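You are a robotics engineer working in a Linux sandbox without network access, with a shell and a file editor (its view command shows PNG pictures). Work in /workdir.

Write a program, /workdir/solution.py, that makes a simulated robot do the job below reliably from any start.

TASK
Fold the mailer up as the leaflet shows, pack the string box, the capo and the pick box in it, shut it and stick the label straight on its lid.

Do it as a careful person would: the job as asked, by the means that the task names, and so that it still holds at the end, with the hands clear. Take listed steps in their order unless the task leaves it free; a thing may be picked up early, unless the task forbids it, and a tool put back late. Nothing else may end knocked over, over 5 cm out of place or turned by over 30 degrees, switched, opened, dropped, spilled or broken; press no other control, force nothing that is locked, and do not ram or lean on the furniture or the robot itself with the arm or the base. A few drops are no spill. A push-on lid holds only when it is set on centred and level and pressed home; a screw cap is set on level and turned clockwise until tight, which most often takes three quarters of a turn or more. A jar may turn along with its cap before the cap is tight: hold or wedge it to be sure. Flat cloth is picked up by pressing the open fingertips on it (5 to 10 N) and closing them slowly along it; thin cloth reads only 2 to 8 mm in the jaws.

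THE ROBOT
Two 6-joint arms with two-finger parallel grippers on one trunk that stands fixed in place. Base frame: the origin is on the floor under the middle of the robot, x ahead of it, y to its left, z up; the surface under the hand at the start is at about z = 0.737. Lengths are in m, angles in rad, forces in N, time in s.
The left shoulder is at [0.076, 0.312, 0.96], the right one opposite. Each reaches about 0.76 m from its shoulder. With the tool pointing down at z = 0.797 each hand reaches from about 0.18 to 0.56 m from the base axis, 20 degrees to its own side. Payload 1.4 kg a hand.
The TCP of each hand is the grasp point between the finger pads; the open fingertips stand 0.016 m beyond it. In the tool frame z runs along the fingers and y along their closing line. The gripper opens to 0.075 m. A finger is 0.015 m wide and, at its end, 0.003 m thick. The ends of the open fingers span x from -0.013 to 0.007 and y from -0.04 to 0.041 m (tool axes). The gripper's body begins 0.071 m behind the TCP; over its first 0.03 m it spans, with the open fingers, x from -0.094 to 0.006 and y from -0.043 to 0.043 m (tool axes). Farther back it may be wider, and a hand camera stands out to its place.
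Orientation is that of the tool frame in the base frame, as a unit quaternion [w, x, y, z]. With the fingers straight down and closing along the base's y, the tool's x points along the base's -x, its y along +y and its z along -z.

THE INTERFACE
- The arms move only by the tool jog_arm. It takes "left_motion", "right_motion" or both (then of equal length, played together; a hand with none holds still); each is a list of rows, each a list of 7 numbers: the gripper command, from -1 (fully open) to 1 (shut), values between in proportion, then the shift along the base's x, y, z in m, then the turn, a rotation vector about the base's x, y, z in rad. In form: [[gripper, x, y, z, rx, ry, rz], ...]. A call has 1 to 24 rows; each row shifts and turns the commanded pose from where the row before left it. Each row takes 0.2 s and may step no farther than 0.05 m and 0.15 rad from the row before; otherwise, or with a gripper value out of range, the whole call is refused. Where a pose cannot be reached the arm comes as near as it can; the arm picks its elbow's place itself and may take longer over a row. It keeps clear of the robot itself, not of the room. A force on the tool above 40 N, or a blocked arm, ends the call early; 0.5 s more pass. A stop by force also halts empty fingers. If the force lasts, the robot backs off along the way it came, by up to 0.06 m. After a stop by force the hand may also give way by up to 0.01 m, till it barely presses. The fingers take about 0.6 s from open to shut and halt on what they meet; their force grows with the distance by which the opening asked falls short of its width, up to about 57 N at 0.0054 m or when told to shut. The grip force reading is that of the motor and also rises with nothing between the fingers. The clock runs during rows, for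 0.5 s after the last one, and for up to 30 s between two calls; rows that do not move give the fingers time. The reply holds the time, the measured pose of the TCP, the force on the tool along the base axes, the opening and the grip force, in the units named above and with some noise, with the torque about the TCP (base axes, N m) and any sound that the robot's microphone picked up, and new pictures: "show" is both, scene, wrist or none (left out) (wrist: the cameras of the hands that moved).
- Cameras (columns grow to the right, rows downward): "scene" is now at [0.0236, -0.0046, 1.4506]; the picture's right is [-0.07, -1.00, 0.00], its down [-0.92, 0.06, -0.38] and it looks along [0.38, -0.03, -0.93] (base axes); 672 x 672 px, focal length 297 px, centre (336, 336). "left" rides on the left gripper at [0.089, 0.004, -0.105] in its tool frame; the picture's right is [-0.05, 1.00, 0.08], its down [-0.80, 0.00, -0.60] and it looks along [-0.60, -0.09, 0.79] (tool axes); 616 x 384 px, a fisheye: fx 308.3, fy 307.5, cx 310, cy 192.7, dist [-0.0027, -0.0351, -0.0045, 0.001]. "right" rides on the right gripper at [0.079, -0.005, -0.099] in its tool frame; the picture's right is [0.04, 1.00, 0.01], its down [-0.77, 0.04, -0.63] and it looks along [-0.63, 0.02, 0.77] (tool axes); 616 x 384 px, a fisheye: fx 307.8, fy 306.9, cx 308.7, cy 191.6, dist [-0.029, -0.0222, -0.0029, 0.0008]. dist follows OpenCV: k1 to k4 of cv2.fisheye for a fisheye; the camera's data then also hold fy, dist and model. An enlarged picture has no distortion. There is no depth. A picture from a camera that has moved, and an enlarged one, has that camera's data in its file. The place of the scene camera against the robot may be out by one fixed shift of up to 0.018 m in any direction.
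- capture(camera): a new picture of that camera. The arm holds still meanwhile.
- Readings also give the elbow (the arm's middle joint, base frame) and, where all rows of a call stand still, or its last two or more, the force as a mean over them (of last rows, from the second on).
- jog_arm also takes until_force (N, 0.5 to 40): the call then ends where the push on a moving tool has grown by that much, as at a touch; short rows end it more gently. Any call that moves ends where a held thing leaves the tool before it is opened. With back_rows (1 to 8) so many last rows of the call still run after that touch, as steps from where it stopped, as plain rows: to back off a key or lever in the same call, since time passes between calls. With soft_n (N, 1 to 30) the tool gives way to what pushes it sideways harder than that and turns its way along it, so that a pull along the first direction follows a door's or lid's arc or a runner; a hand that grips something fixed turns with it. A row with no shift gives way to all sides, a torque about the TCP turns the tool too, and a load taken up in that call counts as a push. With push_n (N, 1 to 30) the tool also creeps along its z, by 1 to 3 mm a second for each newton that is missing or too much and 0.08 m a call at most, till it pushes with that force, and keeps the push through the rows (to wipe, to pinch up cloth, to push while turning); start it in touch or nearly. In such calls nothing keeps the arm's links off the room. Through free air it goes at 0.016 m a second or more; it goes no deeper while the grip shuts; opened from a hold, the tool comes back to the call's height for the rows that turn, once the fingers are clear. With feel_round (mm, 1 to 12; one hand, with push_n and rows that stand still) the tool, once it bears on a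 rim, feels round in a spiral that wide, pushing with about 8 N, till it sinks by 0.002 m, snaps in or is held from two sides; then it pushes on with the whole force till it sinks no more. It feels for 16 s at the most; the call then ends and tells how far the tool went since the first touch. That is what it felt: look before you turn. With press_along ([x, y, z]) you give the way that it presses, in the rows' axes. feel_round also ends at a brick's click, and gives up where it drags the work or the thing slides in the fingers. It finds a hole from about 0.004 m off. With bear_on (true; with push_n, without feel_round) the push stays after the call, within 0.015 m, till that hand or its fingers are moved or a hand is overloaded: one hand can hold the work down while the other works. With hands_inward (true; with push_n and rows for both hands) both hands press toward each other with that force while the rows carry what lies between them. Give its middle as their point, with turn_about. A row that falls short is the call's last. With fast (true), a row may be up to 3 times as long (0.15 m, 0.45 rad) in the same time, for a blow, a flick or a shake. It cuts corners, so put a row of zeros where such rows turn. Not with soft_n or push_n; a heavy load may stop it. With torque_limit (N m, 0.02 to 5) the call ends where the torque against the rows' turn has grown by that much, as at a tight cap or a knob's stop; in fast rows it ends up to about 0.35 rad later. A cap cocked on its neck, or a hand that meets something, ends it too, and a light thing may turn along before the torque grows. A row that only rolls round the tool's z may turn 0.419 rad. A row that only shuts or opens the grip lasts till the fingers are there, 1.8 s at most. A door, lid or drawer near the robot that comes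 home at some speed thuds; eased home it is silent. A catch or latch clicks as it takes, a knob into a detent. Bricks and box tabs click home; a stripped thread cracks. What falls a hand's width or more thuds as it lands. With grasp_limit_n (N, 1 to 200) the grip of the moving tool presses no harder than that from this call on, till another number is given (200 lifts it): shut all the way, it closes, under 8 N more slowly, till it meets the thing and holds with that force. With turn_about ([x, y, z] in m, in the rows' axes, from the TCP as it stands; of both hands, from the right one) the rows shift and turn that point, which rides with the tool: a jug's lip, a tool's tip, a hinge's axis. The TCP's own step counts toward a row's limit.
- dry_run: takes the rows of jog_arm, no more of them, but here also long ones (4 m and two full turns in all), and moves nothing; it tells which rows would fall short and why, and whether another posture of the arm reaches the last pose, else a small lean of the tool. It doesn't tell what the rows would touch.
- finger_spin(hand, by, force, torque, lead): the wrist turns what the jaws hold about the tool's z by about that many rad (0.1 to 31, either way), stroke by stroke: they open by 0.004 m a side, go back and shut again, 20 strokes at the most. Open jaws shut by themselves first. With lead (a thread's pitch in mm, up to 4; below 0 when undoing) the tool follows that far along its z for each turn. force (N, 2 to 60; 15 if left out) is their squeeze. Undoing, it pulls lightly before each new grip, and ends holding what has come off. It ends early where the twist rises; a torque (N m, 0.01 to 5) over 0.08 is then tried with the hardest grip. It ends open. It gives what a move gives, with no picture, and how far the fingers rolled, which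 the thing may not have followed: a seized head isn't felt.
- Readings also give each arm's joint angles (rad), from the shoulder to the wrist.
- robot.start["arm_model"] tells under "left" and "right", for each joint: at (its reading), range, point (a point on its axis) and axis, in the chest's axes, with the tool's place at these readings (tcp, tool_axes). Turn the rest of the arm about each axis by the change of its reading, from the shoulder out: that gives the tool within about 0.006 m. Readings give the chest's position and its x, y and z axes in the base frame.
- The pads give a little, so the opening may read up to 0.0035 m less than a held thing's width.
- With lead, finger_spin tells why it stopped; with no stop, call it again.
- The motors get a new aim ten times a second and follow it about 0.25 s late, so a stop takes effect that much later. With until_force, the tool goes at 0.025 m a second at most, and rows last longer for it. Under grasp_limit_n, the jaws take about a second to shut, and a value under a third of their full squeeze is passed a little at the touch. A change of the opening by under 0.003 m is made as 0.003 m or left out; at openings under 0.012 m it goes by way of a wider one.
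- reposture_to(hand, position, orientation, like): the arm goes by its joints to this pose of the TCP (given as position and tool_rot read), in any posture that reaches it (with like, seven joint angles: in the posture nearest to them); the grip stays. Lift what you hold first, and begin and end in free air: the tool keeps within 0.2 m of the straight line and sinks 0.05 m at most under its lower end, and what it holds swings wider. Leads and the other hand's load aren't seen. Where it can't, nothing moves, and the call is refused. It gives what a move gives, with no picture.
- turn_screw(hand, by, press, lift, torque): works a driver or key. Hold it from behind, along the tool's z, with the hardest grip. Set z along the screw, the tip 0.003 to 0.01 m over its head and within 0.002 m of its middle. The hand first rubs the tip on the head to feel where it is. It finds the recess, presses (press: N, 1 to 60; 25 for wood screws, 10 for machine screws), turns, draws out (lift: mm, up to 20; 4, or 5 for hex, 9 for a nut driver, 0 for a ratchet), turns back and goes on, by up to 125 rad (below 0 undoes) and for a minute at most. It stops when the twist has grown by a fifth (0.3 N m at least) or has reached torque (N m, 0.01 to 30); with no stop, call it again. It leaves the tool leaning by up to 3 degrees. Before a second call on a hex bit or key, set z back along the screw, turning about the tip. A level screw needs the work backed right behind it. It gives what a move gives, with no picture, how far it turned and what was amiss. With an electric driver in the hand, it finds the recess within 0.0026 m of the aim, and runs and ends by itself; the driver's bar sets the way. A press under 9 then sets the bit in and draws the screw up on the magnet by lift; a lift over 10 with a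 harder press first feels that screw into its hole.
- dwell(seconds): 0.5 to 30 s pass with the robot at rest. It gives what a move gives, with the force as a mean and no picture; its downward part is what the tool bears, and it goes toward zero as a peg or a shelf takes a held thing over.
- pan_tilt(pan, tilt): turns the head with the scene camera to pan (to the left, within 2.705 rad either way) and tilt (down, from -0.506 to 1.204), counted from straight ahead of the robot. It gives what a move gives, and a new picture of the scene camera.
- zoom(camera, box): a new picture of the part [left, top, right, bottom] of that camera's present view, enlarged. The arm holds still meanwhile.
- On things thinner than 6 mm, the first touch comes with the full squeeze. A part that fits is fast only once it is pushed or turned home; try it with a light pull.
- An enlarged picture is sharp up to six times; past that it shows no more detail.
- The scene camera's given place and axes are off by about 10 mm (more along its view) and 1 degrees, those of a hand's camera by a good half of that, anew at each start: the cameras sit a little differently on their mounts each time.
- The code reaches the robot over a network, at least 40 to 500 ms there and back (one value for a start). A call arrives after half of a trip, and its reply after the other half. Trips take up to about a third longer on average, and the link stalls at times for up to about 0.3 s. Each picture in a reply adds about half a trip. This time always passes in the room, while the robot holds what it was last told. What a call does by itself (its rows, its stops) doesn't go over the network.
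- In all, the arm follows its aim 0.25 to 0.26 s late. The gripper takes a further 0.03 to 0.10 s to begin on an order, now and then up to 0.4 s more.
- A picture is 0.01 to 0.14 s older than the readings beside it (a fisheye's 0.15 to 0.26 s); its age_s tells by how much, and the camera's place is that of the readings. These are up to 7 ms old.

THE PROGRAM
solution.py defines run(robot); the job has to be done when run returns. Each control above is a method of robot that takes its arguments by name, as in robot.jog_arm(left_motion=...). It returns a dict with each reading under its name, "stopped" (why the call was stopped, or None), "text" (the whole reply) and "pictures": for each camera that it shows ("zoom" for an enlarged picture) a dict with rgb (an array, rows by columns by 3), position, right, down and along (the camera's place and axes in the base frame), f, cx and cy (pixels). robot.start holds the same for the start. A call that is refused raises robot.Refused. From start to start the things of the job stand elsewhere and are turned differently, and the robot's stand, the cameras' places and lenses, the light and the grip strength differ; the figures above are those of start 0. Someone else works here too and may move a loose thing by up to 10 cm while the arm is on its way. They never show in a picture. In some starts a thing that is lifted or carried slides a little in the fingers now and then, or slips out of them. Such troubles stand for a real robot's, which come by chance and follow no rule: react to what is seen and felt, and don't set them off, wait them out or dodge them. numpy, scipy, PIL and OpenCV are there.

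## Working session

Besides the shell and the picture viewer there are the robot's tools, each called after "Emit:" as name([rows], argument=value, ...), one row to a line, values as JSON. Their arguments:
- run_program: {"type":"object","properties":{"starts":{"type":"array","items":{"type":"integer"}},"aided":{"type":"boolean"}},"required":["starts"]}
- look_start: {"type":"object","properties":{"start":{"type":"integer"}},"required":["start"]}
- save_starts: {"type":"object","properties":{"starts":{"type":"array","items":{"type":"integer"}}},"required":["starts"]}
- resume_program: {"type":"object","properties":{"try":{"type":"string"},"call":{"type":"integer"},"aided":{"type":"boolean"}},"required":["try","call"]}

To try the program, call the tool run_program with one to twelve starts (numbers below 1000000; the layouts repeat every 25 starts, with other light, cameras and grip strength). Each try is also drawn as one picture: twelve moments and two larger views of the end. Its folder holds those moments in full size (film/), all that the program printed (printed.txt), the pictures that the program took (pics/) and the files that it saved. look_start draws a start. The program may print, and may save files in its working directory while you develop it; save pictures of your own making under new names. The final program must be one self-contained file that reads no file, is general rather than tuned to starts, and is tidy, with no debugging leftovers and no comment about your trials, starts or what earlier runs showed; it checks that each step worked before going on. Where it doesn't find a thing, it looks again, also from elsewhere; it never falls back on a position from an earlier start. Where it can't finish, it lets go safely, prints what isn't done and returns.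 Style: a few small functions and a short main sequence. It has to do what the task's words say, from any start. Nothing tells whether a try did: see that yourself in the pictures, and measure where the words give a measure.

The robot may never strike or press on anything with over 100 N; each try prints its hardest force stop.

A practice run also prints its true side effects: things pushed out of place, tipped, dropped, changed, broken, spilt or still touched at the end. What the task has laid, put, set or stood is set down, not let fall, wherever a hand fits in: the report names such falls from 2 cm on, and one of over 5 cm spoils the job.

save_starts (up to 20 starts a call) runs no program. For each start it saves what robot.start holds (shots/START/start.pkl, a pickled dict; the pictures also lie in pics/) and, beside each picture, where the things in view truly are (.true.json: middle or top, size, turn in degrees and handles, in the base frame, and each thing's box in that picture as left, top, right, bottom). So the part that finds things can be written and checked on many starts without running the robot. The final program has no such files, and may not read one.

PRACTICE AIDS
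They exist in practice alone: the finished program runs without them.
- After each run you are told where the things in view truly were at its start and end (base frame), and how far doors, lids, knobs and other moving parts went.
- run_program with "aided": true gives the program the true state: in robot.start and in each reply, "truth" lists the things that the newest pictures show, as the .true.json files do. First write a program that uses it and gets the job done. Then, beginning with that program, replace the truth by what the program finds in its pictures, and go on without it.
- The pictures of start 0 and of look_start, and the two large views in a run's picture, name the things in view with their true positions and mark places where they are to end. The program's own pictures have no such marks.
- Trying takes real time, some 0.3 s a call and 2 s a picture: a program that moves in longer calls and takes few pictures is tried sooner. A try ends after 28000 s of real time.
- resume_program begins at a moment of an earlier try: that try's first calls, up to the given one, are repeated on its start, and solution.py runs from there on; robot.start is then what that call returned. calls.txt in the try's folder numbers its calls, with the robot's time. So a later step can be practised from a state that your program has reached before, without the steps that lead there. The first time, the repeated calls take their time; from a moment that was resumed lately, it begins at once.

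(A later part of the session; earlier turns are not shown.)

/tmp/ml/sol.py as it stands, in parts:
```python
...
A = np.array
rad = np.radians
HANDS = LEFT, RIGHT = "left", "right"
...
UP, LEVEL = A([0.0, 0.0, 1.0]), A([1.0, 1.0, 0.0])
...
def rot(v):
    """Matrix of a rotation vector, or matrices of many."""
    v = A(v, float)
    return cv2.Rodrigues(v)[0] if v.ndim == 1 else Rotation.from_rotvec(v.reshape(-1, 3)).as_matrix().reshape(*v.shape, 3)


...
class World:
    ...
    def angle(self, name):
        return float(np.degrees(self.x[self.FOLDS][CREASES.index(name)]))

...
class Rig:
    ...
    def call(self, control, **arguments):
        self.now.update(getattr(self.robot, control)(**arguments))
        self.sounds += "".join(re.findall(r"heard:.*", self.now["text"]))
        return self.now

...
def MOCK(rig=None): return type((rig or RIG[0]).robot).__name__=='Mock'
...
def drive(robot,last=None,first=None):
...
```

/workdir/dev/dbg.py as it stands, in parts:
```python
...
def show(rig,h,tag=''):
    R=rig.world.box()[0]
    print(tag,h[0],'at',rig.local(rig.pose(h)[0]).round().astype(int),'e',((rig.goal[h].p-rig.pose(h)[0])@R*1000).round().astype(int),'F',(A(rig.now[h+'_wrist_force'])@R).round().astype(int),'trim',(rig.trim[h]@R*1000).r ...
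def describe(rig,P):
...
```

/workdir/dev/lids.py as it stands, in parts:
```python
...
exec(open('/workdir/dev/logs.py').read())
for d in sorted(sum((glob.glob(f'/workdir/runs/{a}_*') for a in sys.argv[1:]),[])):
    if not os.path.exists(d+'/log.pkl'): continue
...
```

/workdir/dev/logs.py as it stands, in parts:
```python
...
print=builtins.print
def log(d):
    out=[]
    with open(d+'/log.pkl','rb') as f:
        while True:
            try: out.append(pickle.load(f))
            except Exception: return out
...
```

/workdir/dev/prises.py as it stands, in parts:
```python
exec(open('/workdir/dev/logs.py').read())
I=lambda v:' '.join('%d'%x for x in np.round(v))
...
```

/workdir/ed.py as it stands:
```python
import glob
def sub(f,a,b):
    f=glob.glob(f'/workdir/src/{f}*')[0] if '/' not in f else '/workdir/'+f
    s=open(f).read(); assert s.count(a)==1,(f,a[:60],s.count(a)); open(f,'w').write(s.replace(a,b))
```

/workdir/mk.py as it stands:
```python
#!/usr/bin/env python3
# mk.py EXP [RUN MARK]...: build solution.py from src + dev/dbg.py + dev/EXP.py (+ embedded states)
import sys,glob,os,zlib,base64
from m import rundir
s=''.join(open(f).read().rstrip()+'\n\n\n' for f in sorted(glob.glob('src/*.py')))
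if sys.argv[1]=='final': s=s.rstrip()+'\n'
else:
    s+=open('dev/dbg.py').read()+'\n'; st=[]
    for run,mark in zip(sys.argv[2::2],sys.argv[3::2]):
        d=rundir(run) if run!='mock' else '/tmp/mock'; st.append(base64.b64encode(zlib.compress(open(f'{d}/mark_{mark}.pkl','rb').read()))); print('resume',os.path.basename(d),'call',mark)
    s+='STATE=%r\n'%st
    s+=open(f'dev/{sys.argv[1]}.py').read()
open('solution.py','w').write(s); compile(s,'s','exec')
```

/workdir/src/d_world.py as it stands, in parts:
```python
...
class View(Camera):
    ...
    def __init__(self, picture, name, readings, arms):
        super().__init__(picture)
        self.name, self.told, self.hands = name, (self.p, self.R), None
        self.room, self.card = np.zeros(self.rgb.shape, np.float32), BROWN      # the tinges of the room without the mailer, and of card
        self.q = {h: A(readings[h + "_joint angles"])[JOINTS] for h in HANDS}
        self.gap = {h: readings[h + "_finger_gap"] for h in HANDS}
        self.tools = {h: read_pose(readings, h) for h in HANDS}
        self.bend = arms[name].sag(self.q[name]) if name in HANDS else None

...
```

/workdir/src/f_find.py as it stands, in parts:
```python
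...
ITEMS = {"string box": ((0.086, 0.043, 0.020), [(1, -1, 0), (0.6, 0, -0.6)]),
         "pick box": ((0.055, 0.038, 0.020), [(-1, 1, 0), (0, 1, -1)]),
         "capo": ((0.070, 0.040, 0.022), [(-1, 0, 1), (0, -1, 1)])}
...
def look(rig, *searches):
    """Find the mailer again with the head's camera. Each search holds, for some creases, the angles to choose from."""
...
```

```bash
cd /workdir && cat > /tmp/e3.py <<'E'
from ed import sub
sub('h_', '''        look(rig, {wall: np.arange(0, 106, 1.5)}, {wall[0] + "earL": range(0, 50, 4)})
''', '''        ears = range(-42, 15, 4) if rig.world.angle(wall) > 60 else range(0, 50, 4)     # folding a wall over bends its ears back
        look(rig, {wall: np.arange(0, 106, 1.5)}, {wall[0] + "earL": ears}, {wall[0] + "earR": [a for a in ears if a < 15]})
''')
sub('i_', 'look(rig, {ear: range(-30, 121, 3)})', 'look(rig, {ear: range(-42, 121, 3)})')
E
PYTHONPATH=. python3 /tmp/e3.py; grep -n "range(-42" src/*.py | cut -c1-120; cat src/j_pack.py; ./tr 124_start106 515 640 | cut -c1-170 | head -40;  ./tr 124_start122 645 700 | cut -c1-170 | head -20
```

```text
src/d_world.py:229:        shifts = np.stack(np.meshgrid(*[np.arange(-42, 43, 3)] * 2), -1).reshape(-1, 1, 2)
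src/h_walls.py:196:        ears = range(-42, 15, 4) if rig.world.angle(wall) > 60 else range(0, 50, 4)     # folding a w
src/i_sides.py:39:        look(rig, {ear: range(-42, 121, 3)})
# ---------------------------------------------------------------- packing

SLOT = {"string box": 52, "capo": -2, "pick box": -54}      # where each thing goes, along u (mm)


def pick_options(thing):
    """Ways to take a thing by its sides; off its middle or with a narrow opening they need less room."""
    middle, axes, half = thing
    for quarter, lean, side, along, spare in product(range(4), (-30, -15, 0, 15, 25, 35), (0, -7, 7, -14, 14), (0, -0.45, 0.45), (26, 12)):
        width, base = 2 * half[1 - quarter % 2], axes @ rot(UP * quarter * np.pi / 2)
        grip = Pose(middle + base @ [along * half[quarter % 2], 0, 0.007 - half[2]], rot(base[:, 0] * rad(side)) @ base @ rot([0, -rad(lean), 0]) @ DOWN)
        ready = grip.moved(gap=min(width + spare / 1000, OPEN))
        if width < 0.063:
            yield (lean / 25) ** 2 + (side / 5) ** 2 + 3 * (quarter % 2) + 15 * abs(along) + (26 - spare) / 3, Way(
                near=[ready.moved(UP * h) for h in (0.075, 0.022)], take=[ready, grip], lift=[grip.moved(UP * h) for h in (0.025, 0.085)])


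def place_options(rig, thing, grip, u):
    """Ways to set a thing that is held in this grip down in the mailer, its length from front to back."""
    across, level = np.arctan2(*(rig.way(0, 1) @ thing.axes)[1::-1]), unit(grip.R[:, 1] * LEVEL)
    width, upright = 2 * thing.half @ np.abs(level @ thing.axes), rot(np.cross(grip.R[:, 1], level)) @ grip.R
    for v, turn in product((4, -4, -12), (rot(UP * across), rot(UP * (across + np.pi)))):
        place = Pose(rig.at(u, v, CARD + 7 + abs(u) / 25) + turn @ (grip.p - thing.middle) * LEVEL, rot(rig.way(0, -1) * u / 440) @ turn @ upright)
        if v - thing.half[0] * 1000 > -48:
            yield (4 - v) / 10, Way(near=[place.moved(UP * h) for h in (0.08, 0.026)], lower=[place],
                                    leave=[place.moved(UP * h, gap=width + 0.007) for h in (0, 0.07)])


def packing_plans(rig, name):
    """Costs, hands and ways to take a thing so that it can be set down in the mailer, where that is now or after a move."""
    things, card, plans = rig.obstacles, rig.world.card(), []
    rig.obstacles, picks = {k: things[k] for k in things if k not in (name, "tray")}, list(pick_options(things[name]))
    for hand in HANDS:
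        costs, (R, t) = rig.rate(hand, picks, card)[0], motion(rig.world.place(), FOR_SIDES - [0, 0.08 * SIDE[hand], 0])
        for k in np.argsort(costs)[:min(150, np.isfinite(costs).sum())]:
            places = list(place_options(rig, things[name], picks[k][1].take[1], SLOT[name]))
            elsewhere = rig.rate(hand, [(dislike + 15, way.carried(R, t)) for dislike, way in places], card @ R.T + t)[0].min()
            plans.append((costs[k] + min(rig.rate(hand, places, card)[0].min(), elsewhere, 200), hand, picks[k][1]))
    rig.obstacles = things
    return plans


def check_grip(rig, hand):
    if rig.gap(hand) < 0.015:
        raise Trouble("the fingers are empty")


def pick_up(rig, name, hand, way):
    """Take a thing, if the hand's camera sees it where it was; gives the way that the hand took."""
    thing = rig.obstacles[name]
    rig.travel({hand: way[0]})
    seen = find_item(name, rig.view(hand), thing.middle * LEVEL + rig.at(0, 0) * UP, 0.08)
    make_sure(rig, is_near(seen, thing), thing.middle)
    way = way.carried(np.eye(3), ((seen or thing).middle - thing.middle) * LEVEL)
    rig.move({hand: way.near})
    rig.settle(hand)
    rig.move({hand: way.take[:1]}, step=0.012)
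    if rig.miss(hand)[2] < -0.01:
        raise Trouble("a finger comes down on something")
    rig.move({hand: way.take[1:]}, wait=6, grasp_limit_n=10)
    rig.move({hand: way.lift}, step=0.02)
    check_grip(rig, hand)
    return way


def put_one_in(rig):
    """Pack the next thing, or a later one if that is much easier to take."""
    plans = [(cost + 6 * k, name, hand, way) for k, name in enumerate(SLOT) if name in rig.obstacles for cost, hand, way in packing_plans(rig, name)]
    if not plans:
        raise Trouble("no hand reaches what is left")
    _, name, hand, pick = min(plans, key=lambda plan: plan[0])
    thing = rig.obstacles[name]
    place = make_room(rig, lambda: {hand: (list(place_options(rig, thing, pick.take[1], SLOT[name])), rig.world.card())}, FOR_SIDES)[hand]
    pick = pick_up(rig, name, hand, pick)
    try:
        rig.travel({hand: place[0]}, thing.half[0])
        check_mailer(rig)
    except Trouble:
        rig.travel({hand: pick[-1]}, thing.half[0])
        rig.move({hand: pick[::-1]}, step=0.012)
        raise
    rig.move({hand: place.near}, step=0.02)
    rig.settle(hand)
    check_grip(rig, hand)
    rig.move({hand: place.lower}, step=0.01)
    rig.move({hand: place.leave}, step=0.015)
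    rig.obstacles[name] = thing._replace(middle=place.lower[0].p)


def shows_in_slot(rig, name, view):
    """Whether a thing's colour stands out at its place in the mailer."""
    slot = A([rig.at(SLOT[name] + u, v, 22) for u, v in product(range(-24, 25, 2), repeat=2)])
    low, high = np.percentile(sample(tint(name, view), view.project(slot)), (7, 93))
    return high > max(0.03, low + 0.28)


def pack(rig):
    things = rig.obstacles

    def all_are_in(_):
        look(rig)
        view = rig.close_view(rig.at(0, 0), 0.15)
        for name in [name for name in SLOT if name in things]:
            if shows_in_slot(rig, name, view):
                del things[name]
            else:
                things[name] = locate(rig, name, things[name].middle)
        return not things.keys() & SLOT
    all_are_in(0)
    persist(rig, "packing", lambda _: put_one_in(rig), all_are_in, 10)
    rig.world.packed = True
521 ! stopped in row 7 (left hand): the held thing left the tool; the commanded pose is now the ['heard: thud']
526 packing: the fingers are empty
528 done F3/2 back=89
536 - packing 1
536 pick string box l off 0 gap 67 [-235 125 11] t25@161 c@161
549 packing: the fingers are empty
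551 done F3/2 
557 - packing 2
557 pick string box l off 0 gap 67 [-239 122 11] t25@161 c@161
570 packing: the fingers are empty
572 done F2/1 
578 - packing 3
578 pick string box l off 0 gap 67 [-240 121 11] t25@163 c@163
593 done F2/1 
596 slot True [52. -5. 11.] yaw 89 tilt 0
598 - packing 4
598 pick capo l off 0 gap 64 [-210 228 11] t28@-171 c@156
613 done F4/2 
616 slot True [-2. -7. 13.] yaw 89 tilt 0
617 - packing 5
617 pick pick box l off 0 gap 62 [-190 300 11] t37@-109 c@-137
634 done F3/1 
637 slot True [-54. 1. 12.] yaw 88 tilt 0
638 - lid's right wing 0
645 slot True [52. 5. 11.] yaw 91 tilt 0
647 - packing 1
647 pick capo l off 0 gap 69 [-698 -9 11] t37@2 c@31
655 ! stopped in row 5 (left hand): the held thing left the tool; the commanded pose is now the []
656 packing: the fingers are empty
658 done F2/1 
665 - packing 2
665 pick capo l off 0 gap 69 [-694 -10 11] t37@0 c@29
674 ! stopped in row 5 (left hand): the held thing left the tool; the commanded pose is now the []
675 packing: the fingers are empty
677 done F2/2 
684 - packing 3
684 pick capo l off 0 gap 69 [-690 -13 11] t36@9 c@24
```

```bash
cd /workdir && cat > /tmp/r9.py <<'E'
exec(open('/workdir/dev/logs.py').read())
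for d in sorted(sum((glob.glob(f'/workdir/runs/{a}_*') for a in sys.argv[1:]),[])):
    if not os.path.exists(d+'/log.pkl'): continue
    L=log(d); TT={}; out=''
    for k,r in enumerate(L):
        t=r['now'].get('truth') or []; t=t['things'] if isinstance(t,dict) else t
        by=[b.split(':')[0] for b in r['by']]
        for h in HANDS:
            if by[-1]=='pick_up' and r['control']=='jog_arm' and r['goal'][h][2]==0 and L[k-1]['goal'][h][2]>0.02:
                p=r['pose'][h][0]; n=min(ITEMS,key=lambda n:np.linalg.norm(A(TT[n]['centre'])-p)); z0=TT['mailer']['centre'][2]-.0014
                g=lambda j:f"{L[j]['now'][h+'_finger_gap']*1000:.1f}/{L[j]['now'][h+'_finger_force']:.0f}N"+('!' if L[j]['now']['stopped'] else '')
                bad=any(L[j]['now'].get('stopped') or L[j]['now'].get(h+'_finger_gap',1)<.015 for j in range(k,k+4))
                if bad or os.environ.get('ALL'): print(d[14:].replace('_start','/'),r['n'],n,h[0],'w%.0f'%(min(TT[n]['size'][:2])*1000),'z%.0f'%((p[2]-z0)*1000),'ez%.0f'%((r['goal'][h][0]-p)[2]*1000),'Fz%.0f'%r['now'][h+'_wrist_force'][2],'off',((p-TT[n]['centre'])@rot(UP*rad(TT[n]['yaw']))*1000).round(),*[g(j) for j in range(k,k+3)],'BAD'*bad)
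        for x in t: TT[x['name']]=x
E
python3 /tmp/r9.py 118 119 120 121; ALL=1 python3 /tmp/r9.py 124
```

```text
120/66 550 capo l w39 z12 ez-1 Fz1 off [-5. -1. -4.] 38.9/12N 38.9/12N 22.0/0N! BAD
120/73 601 string box l w40 z11 ez1 Fz0 off [ 0. -3. -2.] 39.4/13N 39.4/13N 23.8/0N! BAD
121/61 501 pick box l w38 z15 ez-4 Fz2 off [4. 0. 0.] 40.0/10N 40.0/10N 7.2/0N! BAD
121/84 530 capo l w40 z10 ez1 Fz-1 off [35. 66. -5.] 0.0/10N 0.0/10N 15.0/0N BAD
121/90 508 capo l w42 z11 ez-0 Fz0 off [ 7. -3. -5.] 41.4/11N 41.8/0N 27.7/0N! BAD
124/100 516 string box l w40 z9 ez2 Fz-0 off [-3. -5. -6.] 38.9/14N 38.9/14N 38.9/14N 
124/100 536 capo l w43 z10 ez1 Fz-0 off [ 4. -3. -6.] 42.2/8N 42.2/8N 42.2/8N 
124/100 555 pick box l w40 z9 ez2 Fz-0 off [ 0. -2. -6.] 39.3/8N 39.3/8N 39.3/8N 
124/101 607 string box l w45 z13 ez-2 Fz-0 off [-4.  2. -1.] 44.4/9N 44.4/10N 44.4/10N 
124/101 629 capo l w39 z10 ez2 Fz1 off [-6. -1. -6.] 38.5/13N 38.5/14N 38.5/14N 
124/101 651 pick box l w39 z17 ez-6 Fz0 off [-1. -2.  2.] 37.7/9N 37.7/10N 37.7/9N 
124/102 700 string box l w44 z11 ez1 Fz-0 off [-4. -0. -5.] 42.9/13N 42.9/13N 42.9/14N 
124/102 721 capo l w42 z10 ez1 Fz2 off [-2. -2. -6.] 41.4/12N 41.4/12N 41.4/12N 
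124/102 741 pick box l w40 z10 ez1 Fz2 off [-4.  1. -6.] 39.0/12N 39.0/12N 39.0/13N 
124/103 618 string box l w39 z9 ez3 Fz1 off [-3. -1. -5.] 38.9/6N 38.9/6N 38.9/6N 
124/103 637 capo l w41 z10 ez1 Fz1 off [-6. -1. -7.] 40.6/10N 40.6/10N 40.6/10N 
124/103 655 pick box l w35 z10 ez1 Fz-1 off [ 2. -3. -6.] 34.7/13N 34.7/13N 34.7/13N 
124/105 636 string box l w43 z10 ez1 Fz1 off [-3. -2. -5.] 42.0/8N 42.0/9N 42.0/8N 
124/105 656 capo l w41 z10 ez2 Fz0 off [-2.  0. -7.] 41.1/12N 41.1/12N 41.1/12N 
124/105 677 pick box l w39 z12 ez0 Fz3 off [ 2. -2. -4.] 40.2/6N 40.2/6N 40.2/7N 
124/106 519 string box l w42 z12 ez-1 Fz1 off [ 1.  0. -2.] 41.0/12N 41.0/12N 8.6/0N! BAD
124/106 543 string box l w42 z8 ez3 Fz2 off [ 1. -2. -6.] 46.4/7N 33.1/0N 0.4/0N BAD
124/106 564 string box l w42 z9 ez3 Fz-1 off [ 1. -0. -6.] 46.1/11N 29.5/0N 0.0/0N BAD
124/106 585 string box l w42 z9 ez2 Fz-0 off [ 2. -4. -5.] 45.7/11N 43.6/12N 43.6/12N 
124/106 605 capo l w38 z14 ez-3 Fz1 off [ 1.  1. -3.] 41.8/14N 41.8/14N 41.8/14N 
124/106 627 pick box l w37 z14 ez-3 Fz1 off [-3. -2. -1.] 38.9/10N 38.9/11N 38.9/10N 
124/107 533 string box l w39 z11 ez1 Fz2 off [ 8. -2. -6.] 38.5/10N 38.5/10N 38.5/10N 
124/107 555 capo l w37 z12 ez-0 Fz-1 off [ 3. -1. -4.] 37.1/9N 37.1/8N 37.1/9N 
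124/107 575 pick box l w36 z18 ez-6 Fz2 off [2. 1. 3.] 37.1/6N 37.1/7N 37.1/6N 
124/109 512 string box l w45 z10 ez2 Fz2 off [ 0. -1. -5.] 44.1/9N 44.1/9N 44.1/8N 
124/109 532 capo l w40 z13 ez-2 Fz-0 off [ 1. -0. -3.] 42.1/6N 41.9/6N 41.9/6N 
124/109 576 pick box l w39 z14 ez-3 Fz-0 off [ 3.  1. -0.] 54.9/12N 54.9/12N 54.9/12N 
124/112 530 string box l w40 z10 ez1 Fz-0 off [-2. -4. -4.] 38.7/12N 38.7/12N 38.7/12N 
124/112 551 capo l w40 z13 ez-2 Fz1 off [-5. -1. -3.] 39.8/14N 39.8/13N 39.8/13N 
124/112 571 pick box l w35 z11 ez-0 Fz1 off [ 1.  4. -3.] 34.3/14N 34.3/14N 34.3/14N 
124/113 493 string box l w43 z12 ez0 Fz1 off [ 1. -1. -3.] 41.8/12N 41.8/12N 41.8/12N 
124/113 531 capo l w40 z10 ez2 Fz1 off [ 5. -3. -5.] 40.0/7N 40.0/8N 40.0/7N 
124/113 551 pick box l w40 z10 ez2 Fz-1 off [-2. -4. -5.] 40.0/7N 40.0/7N 40.0/8N 
124/117 705 string box l w42 z11 ez1 Fz2 off [-1.  1. -3.] 41.1/12N 41.1/12N 41.1/12N 
124/117 723 capo l w38 z11 ez1 Fz0 off [ 1. -1. -5.] 38.1/10N 38.1/10N 38.1/11N 
124/117 740 pick box l w38 z10 ez2 Fz1 off [-1. -1. -5.] 37.4/6N 37.4/6N 37.4/6N 
124/122 634 string box l w41 z11 ez1 Fz1 off [-0. -1. -4.] 40.1/8N 40.1/8N 40.1/8N 
124/122 654 capo l w42 z17 ez-6 Fz1 off [-6.  3.  1.] 45.2/14N 17.7/0N! 0.0/0N BAD
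124/122 673 capo l w42 z17 ez-5 Fz0 off [-7.  1.  0.] 45.6/10N 15.6/0N! 0.0/41N BAD
124/122 694 capo l w42 z15 ez-4 Fz1 off [-10.  -2.  -1.] 43.9/12N 43.9/12N 43.9/12N 
124/122 716 pick box l w39 z13 ez-1 Fz2 off [ 5. -4. -2.] 38.4/11N 38.4/12N 38.4/12N 
```

```bash
cd /workdir && cat > dev/all.py <<'E'
def run(robot):
    rig=drive(robot)
    if not MOCK(rig): rig.call('dwell',seconds=20)
E
./mk.py all
```

```text
(no output)
```

Emit:
run_program(starts=[104,108,110,111,114,115,116,118,119,120,121,123], aided=true)

```text
start 104: the program ran to its end; ended at 1786 s after 815 calls; force stops 0; side effects: none; picture: runs/126_start104/film.png
truly, at the start (base frame, m): mailer middle [0.393, -0.197, 0.746], turned -73.0 degrees; string box middle [0.425, 0.146, 0.759], turned -107.0 degrees; mailer inside top [0.397, -0.196, 0.748], turned -73.0 degrees; capo middle [0.508, 0.126, 0.76], turned -103.0 degrees; pick box middle [0.589, 0.133, 0.76], turned -28.0 degrees; label middle [0.329, -0.477, 0.82], turned -108.0 degrees; clock reset key middle [0.234, 0.614, 0.788], slid to -0.0 (shut 0.0, open 0.003); black player clock key middle [0.287, 0.629, 0.79], slid to -0.0 (shut 0.0, open 0.003); white player clock key middle [0.182, 0.6, 0.79], slid to -0.0 (shut 0.0, open 0.003); mailer front wall middle [0.308, -0.223, 0.746], turned to 0.0 degrees (shut 90.0, open 0.0); chess clock middle [0.234, 0.614, 0.757], turned -165.0 degrees; mailer right front ear middle [0.345, -0.339, 0.746], turned to -0.0 degrees (shut 90.0, open 0.0); mailer right outer wall middle [0.43, -0.317, 0.746], turned to 0.0 degrees (shut 90.0, open 0.0); mailer left front ear middle [0.273, -0.105, 0.746], turned to -0.0 degrees (shut 90.0, open 0.0); mailer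 right wall top middle [0.439, -0.347, 0.746], turned to 0.0 degrees (shut 90.0, open 0.0); mailer left outer wall middle [0.356, -0.076, 0.746], turned to 0.0 degrees (shut 90.0, open 0.0)
truly, at the end (base frame, m): mailer middle [0.412, -0.098, 0.746], turned -66.0 degrees; string box middle [0.438, -0.149, 0.757], turned 25.0 degrees; mailer inside top [0.416, -0.097, 0.748], turned -66.0 degrees; capo middle [0.412, -0.094, 0.758], turned 25.0 degrees; pick box middle [0.38, -0.05, 0.758], turned 28.0 degrees; label middle [0.423, -0.115, 0.801], turned -66.0 degrees; white player clock key middle [0.182, 0.6, 0.79], slid to -0.0 (shut 0.0, open 0.003); clock reset key middle [0.234, 0.614, 0.788], slid to -0.0 (shut 0.0, open 0.003); black player clock key middle [0.287, 0.629, 0.79], slid to -0.0 (shut 0.0, open 0.003); label feeder middle [0.365, -0.489, 0.782], turned -108.0 degrees; chess clock middle [0.234, 0.614, 0.757], turned -165.0 degrees; mailer right front ear middle [0.42, -0.199, 0.773], turned to 89.5 degrees (shut 90.0, open 0.0); mailer right wall top middle [0.452, -0.185, 0.802], turned to 83.3 degrees (shut 90.0, open 0.0); empty can middle [-0.123, -0.745, 0.961], turned 165.0 degrees; mailer right outer wall middle [0.453, -0.188, 0.774], turned to 89.5 degrees (shut 90.0, open 0.0); mailer right lid wing middle [0.448, -0.178, 0.779], turned to 88.9 degrees (shut 90.0, open 0.0)
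truly, parts that move: clock reset key slides from 0 (shut) to 3 (open) mm: -0 at the start, -0 to -0 on the way, -0 at the end; black player clock key slides from 0 (shut) to 3 (open) mm: -0 at the start, -0 to -0 on the way, -0 at the end; white player clock key slides from 0 (shut) to 3 (open) mm: -0 at the start, -0 to -0 on the way, -0 at the end; mailer front wall turns from 90 (shut) to 0 (open) degrees: 0 at the start, 0 to 147 on the way, 89.3 at the end; mailer right front ear turns from 90 (shut) to 0 (open) degrees: -0 at the start, -28.6 to 171.2 on the way, 89.5 at the end; mailer right outer wall turns from 90 (shut) to 0 (open) degrees: 0 at the start, 0 to 90.5 on the way, 89.5 at the end; mailer left front ear turns from 90 (shut) to 0 (open) degrees: -0 at the start, -29.6 to 149.2 on the way, 89.5 at the end; mailer right wall top turns from 90 (shut) to 0 (open) degrees: 0 at the start, -0.1 to 157.1 on the way, 83.3 at the end

start 108: the program ran to its end; ended at 1897 s after 920 calls; force stops 0; side effects: none; picture: runs/126_start108/film.png
truly, at the start (base frame, m): mailer middle [0.353, -0.006, 0.744], turned -115.0 degrees; string box middle [0.327, 0.289, 0.757], turned -85.0 degrees; mailer inside top [0.356, -0.008, 0.745], turned -115.0 degrees; capo middle [0.411, 0.302, 0.759], turned -81.0 degrees; pick box middle [0.491, 0.314, 0.757], turned 102.0 degrees; label middle [0.492, -0.297, 0.817], turned -86.0 degrees; mailer right front ear middle [0.221, -0.079, 0.744], turned to -0.0 degrees (shut 90.0, open 0.0); mailer front wall middle [0.272, 0.032, 0.744], turned to 0.0 degrees (shut 90.0, open 0.0); mailer right outer wall middle [0.299, -0.12, 0.744], turned to 0.0 degrees (shut 90.0, open 0.0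); mailer right wall top middle [0.286, -0.148, 0.744], turned to 0.0 degrees (shut 90.0, open 0.0); mailer right inner wall middle [0.273, -0.175, 0.744], turned to 0.0 degrees (shut 90.0, open 0.0); mailer right back ear middle [0.38, -0.154, 0.744], turned to 0.0 degrees (shut 90.0, open 0.0); mailer back wall middle [0.433, -0.044, 0.744], turned to -0.0 degrees (shut 90.0, open 0.0); mailer left front ear middle [0.326, 0.142, 0.744], turned to -0.0 degrees (shut 90.0, open 0.0); mailer left outer wall middle [0.407, 0.108, 0.744], turned to 0.0 degrees (shut 90.0, open 0.0); mailer left wall top middle [0.42, 0.136, 0.744], turned to 0.0 degrees (shut 90.0, open 0.0)
truly, at the end (base frame, m): mailer middle [0.39, -0.001, 0.744], turned -73.0 degrees; mailer inside top [0.394, 0.0, 0.745], turned -73.0 degrees; pick box middle [0.356, 0.046, 0.755], turned -162.0 degrees; label middle [0.401, -0.016, 0.798], turned -73.0 degrees; empty can middle [0.16, -0.717, 0.96], turned -173.0 degrees; chess clock middle [0.09, 0.727, 0.755], turned 172.0 degrees; empty can middle [0.076, -0.728, 0.96], turned -173.0 degrees; white player clock key middle [0.035, 0.734, 0.789], slid to -0.0 (shut 0.0, open 0.003); spares tray middle [0.411, 0.304, 0.748], turned -82.0 degrees; label feeder middle [0.53, -0.294, 0.78], turned -86.0 degrees; mailer right front ear middle [0.385, -0.102, 0.77], turned to 89.6 degrees (shut 90.0, open 0.0); mailer right wall top middle [0.418, -0.092, 0.799], turned to 80.3 degrees (shut 90.0, open 0.0); mailer right outer wall middle [0.419, -0.095, 0.771], turned to 89.6 degrees (shut 90.0, open 0.0); mailer right inner wall middle [0.417, -0.088, 0.773], turned to 98.9 degrees (shut 90.0, open 0.0); mailer right lid wing middle [0.415,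 -0.085, 0.776], turned to 88.9 degrees (shut 90.0, open 0.0)
truly, parts that move: mailer right front ear turns from 90 (shut) to 0 (open) degrees: -0 at the start, -71.1 to 171.2 on the way, 89.6 at the end; mailer front wall turns from 90 (shut) to 0 (open) degrees: 0 at the start, 0 to 158.6 on the way, 89.3 at the end; mailer right outer wall turns from 90 (shut) to 0 (open) degrees: 0 at the start, 0 to 90.6 on the way, 89.6 at the end; mailer right wall top turns from 90 (shut) to 0 (open) degrees: 0 at the start, -0.3 to 155.7 on the way, 80.3 at the end; mailer right inner wall turns from 90 (shut) to 0 (open) degrees: 0 at the start, -1.8 to 106.2 on the way, 98.9 at the end; mailer right back ear turns from 90 (shut) to 0 (open) degrees: 0 at the start, -35.2 to 169.1 on the way, 89.6 at the end; mailer back wall turns from 90 (shut) to 0 (open) degrees: -0 at the start, -0 to 149.5 on the way, 91.1 at the end; mailer left front ear turns from 90 (shut) to 0 (open) degrees: -0 at the start, -71.1 to 156.1 on the way, 89.5 at the end

start 110: the program ran to its end; ended at 1481 s after 717 calls; force stops 1, the hardest at 40 N; side effects: none; picture: runs/126_start110/film.png
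truly, at the start (base frame, m): mailer middle [0.411, -0.073, 0.749], turned -59.0 degrees; string box middle [0.472, 0.297, 0.762], turned -101.0 degrees; mailer inside top [0.414, -0.071, 0.75], turned -59.0 degrees; capo middle [0.55, 0.286, 0.763], turned -98.0 degrees; pick box middle [0.623, 0.269, 0.763], turned 81.0 degrees; label middle [0.434, -0.404, 0.822], turned -96.0 degrees; black player clock key middle [0.281, 0.679, 0.795], slid to -0.0 (shut 0.0, open 0.003); clock reset key middle [0.227, 0.694, 0.792], slid to -0.0 (shut 0.0, open 0.003); white player clock key middle [0.172, 0.709, 0.795], slid to -0.0 (shut 0.0, open 0.003); chess clock middle [0.227, 0.694, 0.761], turned 165.0 degrees; label feeder middle [0.472, -0.408, 0.785], turned -96.0 degrees; empty can middle [0.028, -0.668, 0.967], turned 172.0 degrees; mailer right front ear middle [0.399, -0.223, 0.749], turned to -0.0 degrees (shut 90.0, open 0.0); sandwich press switch middle [0.492, -0.783, 0.935], turned to -7.0 degrees (shut -7.0, open 7.0); spares tray middle [0.55, 0.286, 0.753], turned -98.0 degrees; mailer right inner wall middle [0.508, -0.234, 0.749], turned to 0.0 degrees (shut 90.0, open 0.0)
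truly, at the end (base frame, m): mailer middle [0.381, -0.008, 0.749], turned -85.0 degrees; pick box middle [0.368, 0.048, 0.761], turned 5.0 degrees; label middle [0.385, -0.023, 0.803], turned -85.0 degrees; empty can middle [0.028, -0.668, 0.967], turned 172.0 degrees; black player clock key middle [0.281, 0.679, 0.795], slid to -0.0 (shut 0.0, open 0.003); chess clock middle [0.227, 0.694, 0.761], turned 165.0 degrees; empty can middle [-0.056, -0.656, 0.967], turned 172.0 degrees; label feeder middle [0.472, -0.408, 0.785], turned -96.0 degrees; mailer right front ear middle [0.354, -0.106, 0.775], turned to 89.5 degrees (shut 90.0, open 0.0)
truly, parts that move: black player clock key slides from 0 (shut) to 3 (open) mm: -0 at the start, -0 to -0 on the way, -0 at the end; clock reset key slides from 0 (shut) to 3 (open) mm: -0 at the start, -0 to -0 on the way, -0 at the end; white player clock key slides from 0 (shut) to 3 (open) mm: -0 at the start, -0 to -0 on the way, -0 at the end; mailer right front ear turns from 90 (shut) to 0 (open) degrees: -0 at the start, -27.8 to 170.5 on the way, 89.5 at the end; sandwich press switch turns from -7 (shut) to 7 (open) degrees: -7 at the start, -7 to -7 on the way, -7 at the end; mailer right inner wall turns from 90 (shut) to 0 (open) degrees: 0 at the start, -5.6 to 108.3 on the way, 96.2 at the end; mailer front wall turns from 90 (shut) to 0 (open) degrees: 0 at the start, 0 to 146.2 on the way, 89.3 at the end; mailer right wall top turns from 90 (shut) to 0 (open) degrees: 0 at the start, -0.3 to 156.8 on the way, 83 at the end

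start 111: the program ran to its end; ended at 1878 s after 931 calls; force stops 0; side effects: none; picture: runs/126_start111/film.png
truly, at the start (base frame, m): mailer middle [0.376, -0.082, 0.739], turned -84.0 degrees; string box middle [0.448, 0.267, 0.752], turned -105.0 degrees; mailer inside top [0.38, -0.082, 0.74], turned -84.0 degrees; capo middle [0.529, 0.25, 0.753], turned -102.0 degrees; pick box middle [0.616, 0.244, 0.752], turned 71.0 degrees; label middle [0.391, -0.411, 0.812], turned -102.0 degrees; mailer front wall middle [0.288, -0.091, 0.739], turned to 0.0 degrees (shut 90.0, open 0.0); black player clock key middle [0.286, 0.661, 0.779], slid to -0.0 (shut 0.0, open 0.003); mailer left front ear middle [0.276, 0.031, 0.739], turned to -0.0 degrees (shut 90.0, open 0.0); mailer right front ear middle [0.301, -0.212, 0.739], turned to -0.0 degrees (shut 90.0, open 0.0); mailer left outer wall middle [0.363, 0.043, 0.739], turned to 0.0 degrees (shut 90.0, open 0.0); clock reset key middle [0.259, 0.704, 0.776], slid to -0.0 (shut 0.0, open 0.003); mailer left wall top middle [0.36, 0.074, 0.739], turned to 0.0 degrees (shut 90.0, open 0.0); mailer right outer wall middle [0.389, -0.207, 0.739], turned to 0.0 degrees (shut 90.0, open 0.0); mailer left inner wall middle [0.357, 0.104, 0.739], turned to 0.0 degrees (shut 90.0, open 0.0); mailer back wall middle [0.465, -0.073, 0.739], turned to -0.0 degrees (shut 90.0, open 0.0)
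truly, at the end (base frame, m): mailer middle [0.436, 0.005, 0.739], turned -89.0 degrees; string box middle [0.424, -0.06, 0.75], turned 178.0 degrees; mailer inside top [0.44, 0.005, 0.74], turned -89.0 degrees; capo middle [0.428, -0.003, 0.751], turned 178.0 degrees; pick box middle [0.413, 0.062, 0.75], turned 4.0 degrees; label middle [0.451, -0.012, 0.828], turned -88.0 degrees; black player clock key middle [0.286, 0.661, 0.779], slid to -0.0 (shut 0.0, open 0.003); clock reset key middle [0.259, 0.704, 0.776], slid to -0.0 (shut 0.0, open 0.003); label feeder middle [0.428, -0.419, 0.775], turned -102.0 degrees; chess clock middle [0.259, 0.704, 0.748], turned 121.0 degrees
truly, parts that move: mailer front wall turns from 90 (shut) to 0 (open) degrees: 0 at the start, 0 to 159.2 on the way, 89.1 at the end; black player clock key slides from 0 (shut) to 3 (open) mm: -0 at the start, -0 to -0 on the way, -0 at the end; mailer left front ear turns from 90 (shut) to 0 (open) degrees: -0 at the start, -72.8 to 149.1 on the way, 89.5 at the end; mailer right front ear turns from 90 (shut) to 0 (open) degrees: -0 at the start, -72.8 to 164 on the way, 89.5 at the end; mailer left outer wall turns from 90 (shut) to 0 (open) degrees: 0 at the start, -2.4 to 90.5 on the way, 89.5 at the end; clock reset key slides from 0 (shut) to 3 (open) mm: -0 at the start, -0 to -0 on the way, -0 at the end; mailer left wall top turns from 90 (shut) to 0 (open) degrees: 0 at the start, 0 to 155.8 on the way, 90.1 at the end; mailer right outer wall turns from 90 (shut) to 0 (open) degrees: 0 at the start, 0 to 90.5 on the way, 89.5 at the end

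start 114: the program ran to its end; ended at 1537 s after 787 calls; force stops 0; side effects: none; picture: runs/126_start114/film.png
truly, at the start (base frame, m): mailer middle [0.393, 0.112, 0.737], turned -103.0 degrees; string box middle [0.386, 0.468, 0.751], turned -85.0 degrees; mailer inside top [0.397, 0.111, 0.739], turned -103.0 degrees; capo middle [0.468, 0.479, 0.752], turned -82.0 degrees; pick box middle [0.541, 0.51, 0.751], turned 87.0 degrees; label middle [0.551, -0.199, 0.811], turned -84.0 degrees; empty can middle [0.197, -0.571, 0.95], turned -174.0 degrees; empty can middle [0.113, -0.58, 0.95], turned -174.0 degrees; mailer left front ear middle [0.334, 0.25, 0.737], turned to -0.0 degrees (shut 90.0, open 0.0); spares tray middle [0.468, 0.479, 0.741], turned -82.0 degrees; mailer left inner wall middle [0.434, 0.295, 0.737], turned to 0.0 degrees (shut 90.0, open 0.0); mailer left wall top middle [0.427, 0.265, 0.737], turned to 0.0 degrees (shut 90.0, open 0.0); mailer left outer wall middle [0.42, 0.235, 0.737], turned to 0.0 degrees (shut 90.0, open 0.0); mailer right inner wall middle [0.351, -0.071, 0.737], turned to 0.0 degrees (shut 90.0, open 0.0); label feeder middle [0.589, -0.195, 0.773], turned -84.0 degrees; mailer front wall middle [0.306, 0.132, 0.737], turned to 0.0 degrees (shut 90.0, open 0.0)
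truly, at the end (base frame, m): mailer middle [0.409, 0.057, 0.737], turned -74.0 degrees; string box middle [0.423, 0.004, 0.749], turned -165.0 degrees; mailer inside top [0.413, 0.058, 0.739], turned -74.0 degrees; pick box middle [0.381, 0.106, 0.749], turned 17.0 degrees; label middle [0.416, 0.039, 0.792], turned -74.0 degrees; empty can middle [0.197, -0.571, 0.95], turned -174.0 degrees; empty can middle [0.113, -0.58, 0.95], turned -174.0 degrees; spares tray middle [0.468, 0.479, 0.741], turned -82.0 degrees; mailer right front ear middle [0.401, -0.044, 0.764], turned to 89.5 degrees (shut 90.0, open 0.0); label feeder middle [0.589, -0.195, 0.773], turned -84.0 degrees; mailer right wall top middle [0.435, -0.034, 0.793], turned to 82.8 degrees (shut 90.0, open 0.0); mailer left wall top middle [0.383, 0.149, 0.792], turned to 92.3 degrees (shut 90.0, open 0.0); mailer right outer wall middle [0.436, -0.038, 0.765], turned to 89.5 degrees (shut 90.0, open 0.0); mailer right inner wall middle [0.434, -0.031, 0.766], turned to 96.4 degrees (shut 90.0, open 0.0); mailer right lid wing middle [0.432, -0.027, 0.77], turned to 88.9 degrees (shut 90.0, open 0.0); mailer left front ear middle [0.35, 0.139, 0.764], turned to 89.5 degrees (shut 90.0, open 0.0)
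truly, parts that move: mailer left front ear turns from 90 (shut) to 0 (open) degrees: -0 at the start, -72.7 to 171.3 on the way, 89.5 at the end; mailer left inner wall turns from 90 (shut) to 0 (open) degrees: 0 at the start, -5.2 to 109.5 on the way, 87 at the end; mailer left wall top turns from 90 (shut) to 0 (open) degrees: 0 at the start, 0 to 157.5 on the way, 92.3 at the end; mailer left outer wall turns from 90 (shut) to 0 (open) degrees: 0 at the start, -2.8 to 90.5 on the way, 89.5 at the end; mailer right inner wall turns from 90 (shut) to 0 (open) degrees: 0 at the start, -2 to 110 on the way, 96.4 at the end; mailer front wall turns from 90 (shut) to 0 (open) degrees: 0 at the start, 0 to 159.1 on the way, 89.2 at the end; mailer left back ear turns from 90 (shut) to 0 (open) degrees: 0 at the start, -56.5 to 164.7 on the way, 89.6 at the end; mailer right wall top turns from 90 (shut) to 0 (open) degrees: 0 at the start, -0.2 to 156.7 on the way, 82.8 at the end

start 115: the program ran to its end; ended at 1475 s after 736 calls; force stops 0; side effects: none; picture: runs/126_start115/film.png
truly, at the start (base frame, m): mailer middle [0.476, 0.047, 0.749], turned -52.0 degrees; string box middle [0.39, 0.36, 0.762], turned -89.0 degrees; mailer inside top [0.479, 0.05, 0.75], turned -52.0 degrees; capo middle [0.474, 0.367, 0.764], turned -85.0 degrees; pick box middle [0.549, 0.385, 0.763], turned -111.0 degrees; label middle [0.551, -0.286, 0.822], turned -83.0 degrees; mailer left front ear middle [0.332, 0.088, 0.749], turned to -0.0 degrees (shut 90.0, open 0.0); mailer front wall middle [0.407, -0.008, 0.749], turned to 0.0 degrees (shut 90.0, open 0.0); black player clock key middle [0.167, 0.69, 0.794], slid to -0.0 (shut 0.0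, open 0.003); clock reset key middle [0.117, 0.668, 0.792], slid to -0.0 (shut 0.0, open 0.003); white player clock key middle [0.066, 0.645, 0.794], slid to -0.0 (shut 0.0, open 0.003); chess clock middle [0.117, 0.668, 0.76], turned -156.0 degrees; mailer right front ear middle [0.484, -0.103, 0.749], turned to -0.0 degrees (shut 90.0, open 0.0); mailer left outer wall middle [0.398, 0.146, 0.749], turned to 0.0 degrees (shut 90.0, open 0.0); mailer left wall top middle [0.379, 0.17, 0.749], turned to 0.0 degrees (shut 90.0, open 0.0); mailer left inner wall middle [0.36, 0.194, 0.749], turned to 0.0 degrees (shut 90.0, open 0.0)
truly, at the end (base frame, m): mailer middle [0.431, 0.0, 0.749], turned -74.0 degrees; mailer inside top [0.435, 0.001, 0.75], turned -74.0 degrees; pick box middle [0.4, 0.049, 0.761], turned -163.0 degrees; label middle [0.44, -0.014, 0.804], turned -73.0 degrees; empty can middle [0.246, -0.718, 0.961], turned -171.0 degrees; chess clock middle [0.117, 0.668, 0.76], turned -156.0 degrees; empty can middle [0.162, -0.732, 0.961], turned -171.0 degrees; spares tray middle [0.474, 0.367, 0.753], turned -85.0 degrees; label feeder middle [0.588, -0.281, 0.785], turned -83.0 degrees; mailer right front ear middle [0.424, -0.101, 0.776], turned to 89.5 degrees (shut 90.0, open 0.0); mailer right wall top middle [0.457, -0.092, 0.804], turned to 85.0 degrees (shut 90.0, open 0.0); mailer right outer wall middle [0.458, -0.095, 0.777], turned to 89.5 degrees (shut 90.0, open 0.0); mailer right inner wall middle [0.456, -0.088, 0.778], turned to 94.2 degrees (shut 90.0, open 0.0); mailer right lid wing middle [0.455, -0.085, 0.782], turned to 88.9 degrees (shut 90.0, open 0.0)
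truly, parts that move: mailer left front ear turns from 90 (shut) to 0 (open) degrees: -0 at the start, -50.2 to 157.8 on the way, 89.5 at the end; mailer front wall turns from 90 (shut) to 0 (open) degrees: 0 at the start, 0 to 152.6 on the way, 89.3 at the end; black player clock key slides from 0 (shut) to 3 (open) mm: -0 at the start, -0 to -0 on the way, -0 at the end; clock reset key slides from 0 (shut) to 3 (open) mm: -0 at the start, -0 to -0 on the way, -0 at the end; white player clock key slides from 0 (shut) to 3 (open) mm: -0 at the start, -0 to -0 on the way, -0 at the end; mailer right front ear turns from 90 (shut) to 0 (open) degrees: -0 at the start, -50 to 166.6 on the way, 89.5 at the end; mailer left outer wall turns from 90 (shut) to 0 (open) degrees: 0 at the start, -1.5 to 90.5 on the way, 89.5 at the end; mailer left wall top turns from 90 (shut) to 0 (open) degrees: 0 at the start, 0 to 157 on the way, 91.7 at the end

start 116: the program ran to its end; ended at 1684 s after 830 calls; force stops 0; side effects: none; picture: runs/126_start116/film.png
truly, at the start (base frame, m): mailer middle [0.458, -0.009, 0.751], turned -65.0 degrees; string box middle [0.413, 0.392, 0.766], turned -88.0 degrees; mailer inside top [0.461, -0.007, 0.753], turned -65.0 degrees; capo middle [0.495, 0.399, 0.766], turned -85.0 degrees; pick box middle [0.56, 0.43, 0.765], turned -104.0 degrees; label middle [0.554, -0.277, 0.825], turned -81.0 degrees; empty can middle [0.22, -0.644, 0.967], turned -173.0 degrees; mailer left inner wall middle [0.38, 0.162, 0.751], turned to 0.0 degrees (shut 90.0, open 0.0); mailer left wall top middle [0.393, 0.134, 0.751], turned to 0.0 degrees (shut 90.0, open 0.0); spares tray middle [0.495, 0.399, 0.755],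 turned -85.0 degrees; mailer left outer wall middle [0.405, 0.106, 0.751], turned to 0.0 degrees (shut 90.0, open 0.0); mailer left back ear middle [0.487, 0.139, 0.751], turned to 0.0 degrees (shut 90.0, open 0.0); mailer left front ear middle [0.327, 0.066, 0.751], turned to -0.0 degrees (shut 90.0, open 0.0); mailer right front ear middle [0.429, -0.156, 0.751], turned to -0.0 degrees (shut 90.0, open 0.0); label feeder middle [0.591, -0.271, 0.787], turned -81.0 degrees; mailer left lid wing middle [0.575, 0.163, 0.751], turned to 0.0 degrees (shut 90.0, open 0.0)
truly, at the end (base frame, m): mailer middle [0.351, -0.004, 0.751], turned -93.0 degrees; mailer inside top [0.355, -0.005, 0.753], turned -93.0 degrees; pick box middle [0.348, 0.057, 0.763], turned 175.0 degrees; label middle [0.554, -0.277, 0.825], turned -81.0 degrees; empty can middle [0.22, -0.644, 0.967], turned -173.0 degrees; empty can middle [0.136, -0.654, 0.967], turned -173.0 degrees; chess clock middle [0.136, 0.75, 0.761], turned 168.0 degrees; spares tray middle [0.495, 0.399, 0.755], turned -85.0 degrees; mailer right wall top middle [0.345, -0.099, 0.807], turned to 80.8 degrees (shut 90.0, open 0.0); mailer right front ear middle [0.311, -0.097, 0.778], turned to 89.5 degrees (shut 90.0, open 0.0); mailer right outer wall middle [0.345, -0.103, 0.779], turned to 89.6 degrees (shut 90.0, open 0.0); mailer right inner wall middle [0.345, -0.096, 0.78], turned to 98.4 degrees (shut 90.0, open 0.0); mailer right lid wing middle [0.345, -0.092, 0.784], turned to 88.9 degrees (shut 90.0, open 0.0); label feeder middle [0.591, -0.271, 0.787], turned -81.0 degrees; mailer left wall top middle [0.356, 0.091, 0.806], turned to 89.4 degrees (shut 90.0, open 0.0)
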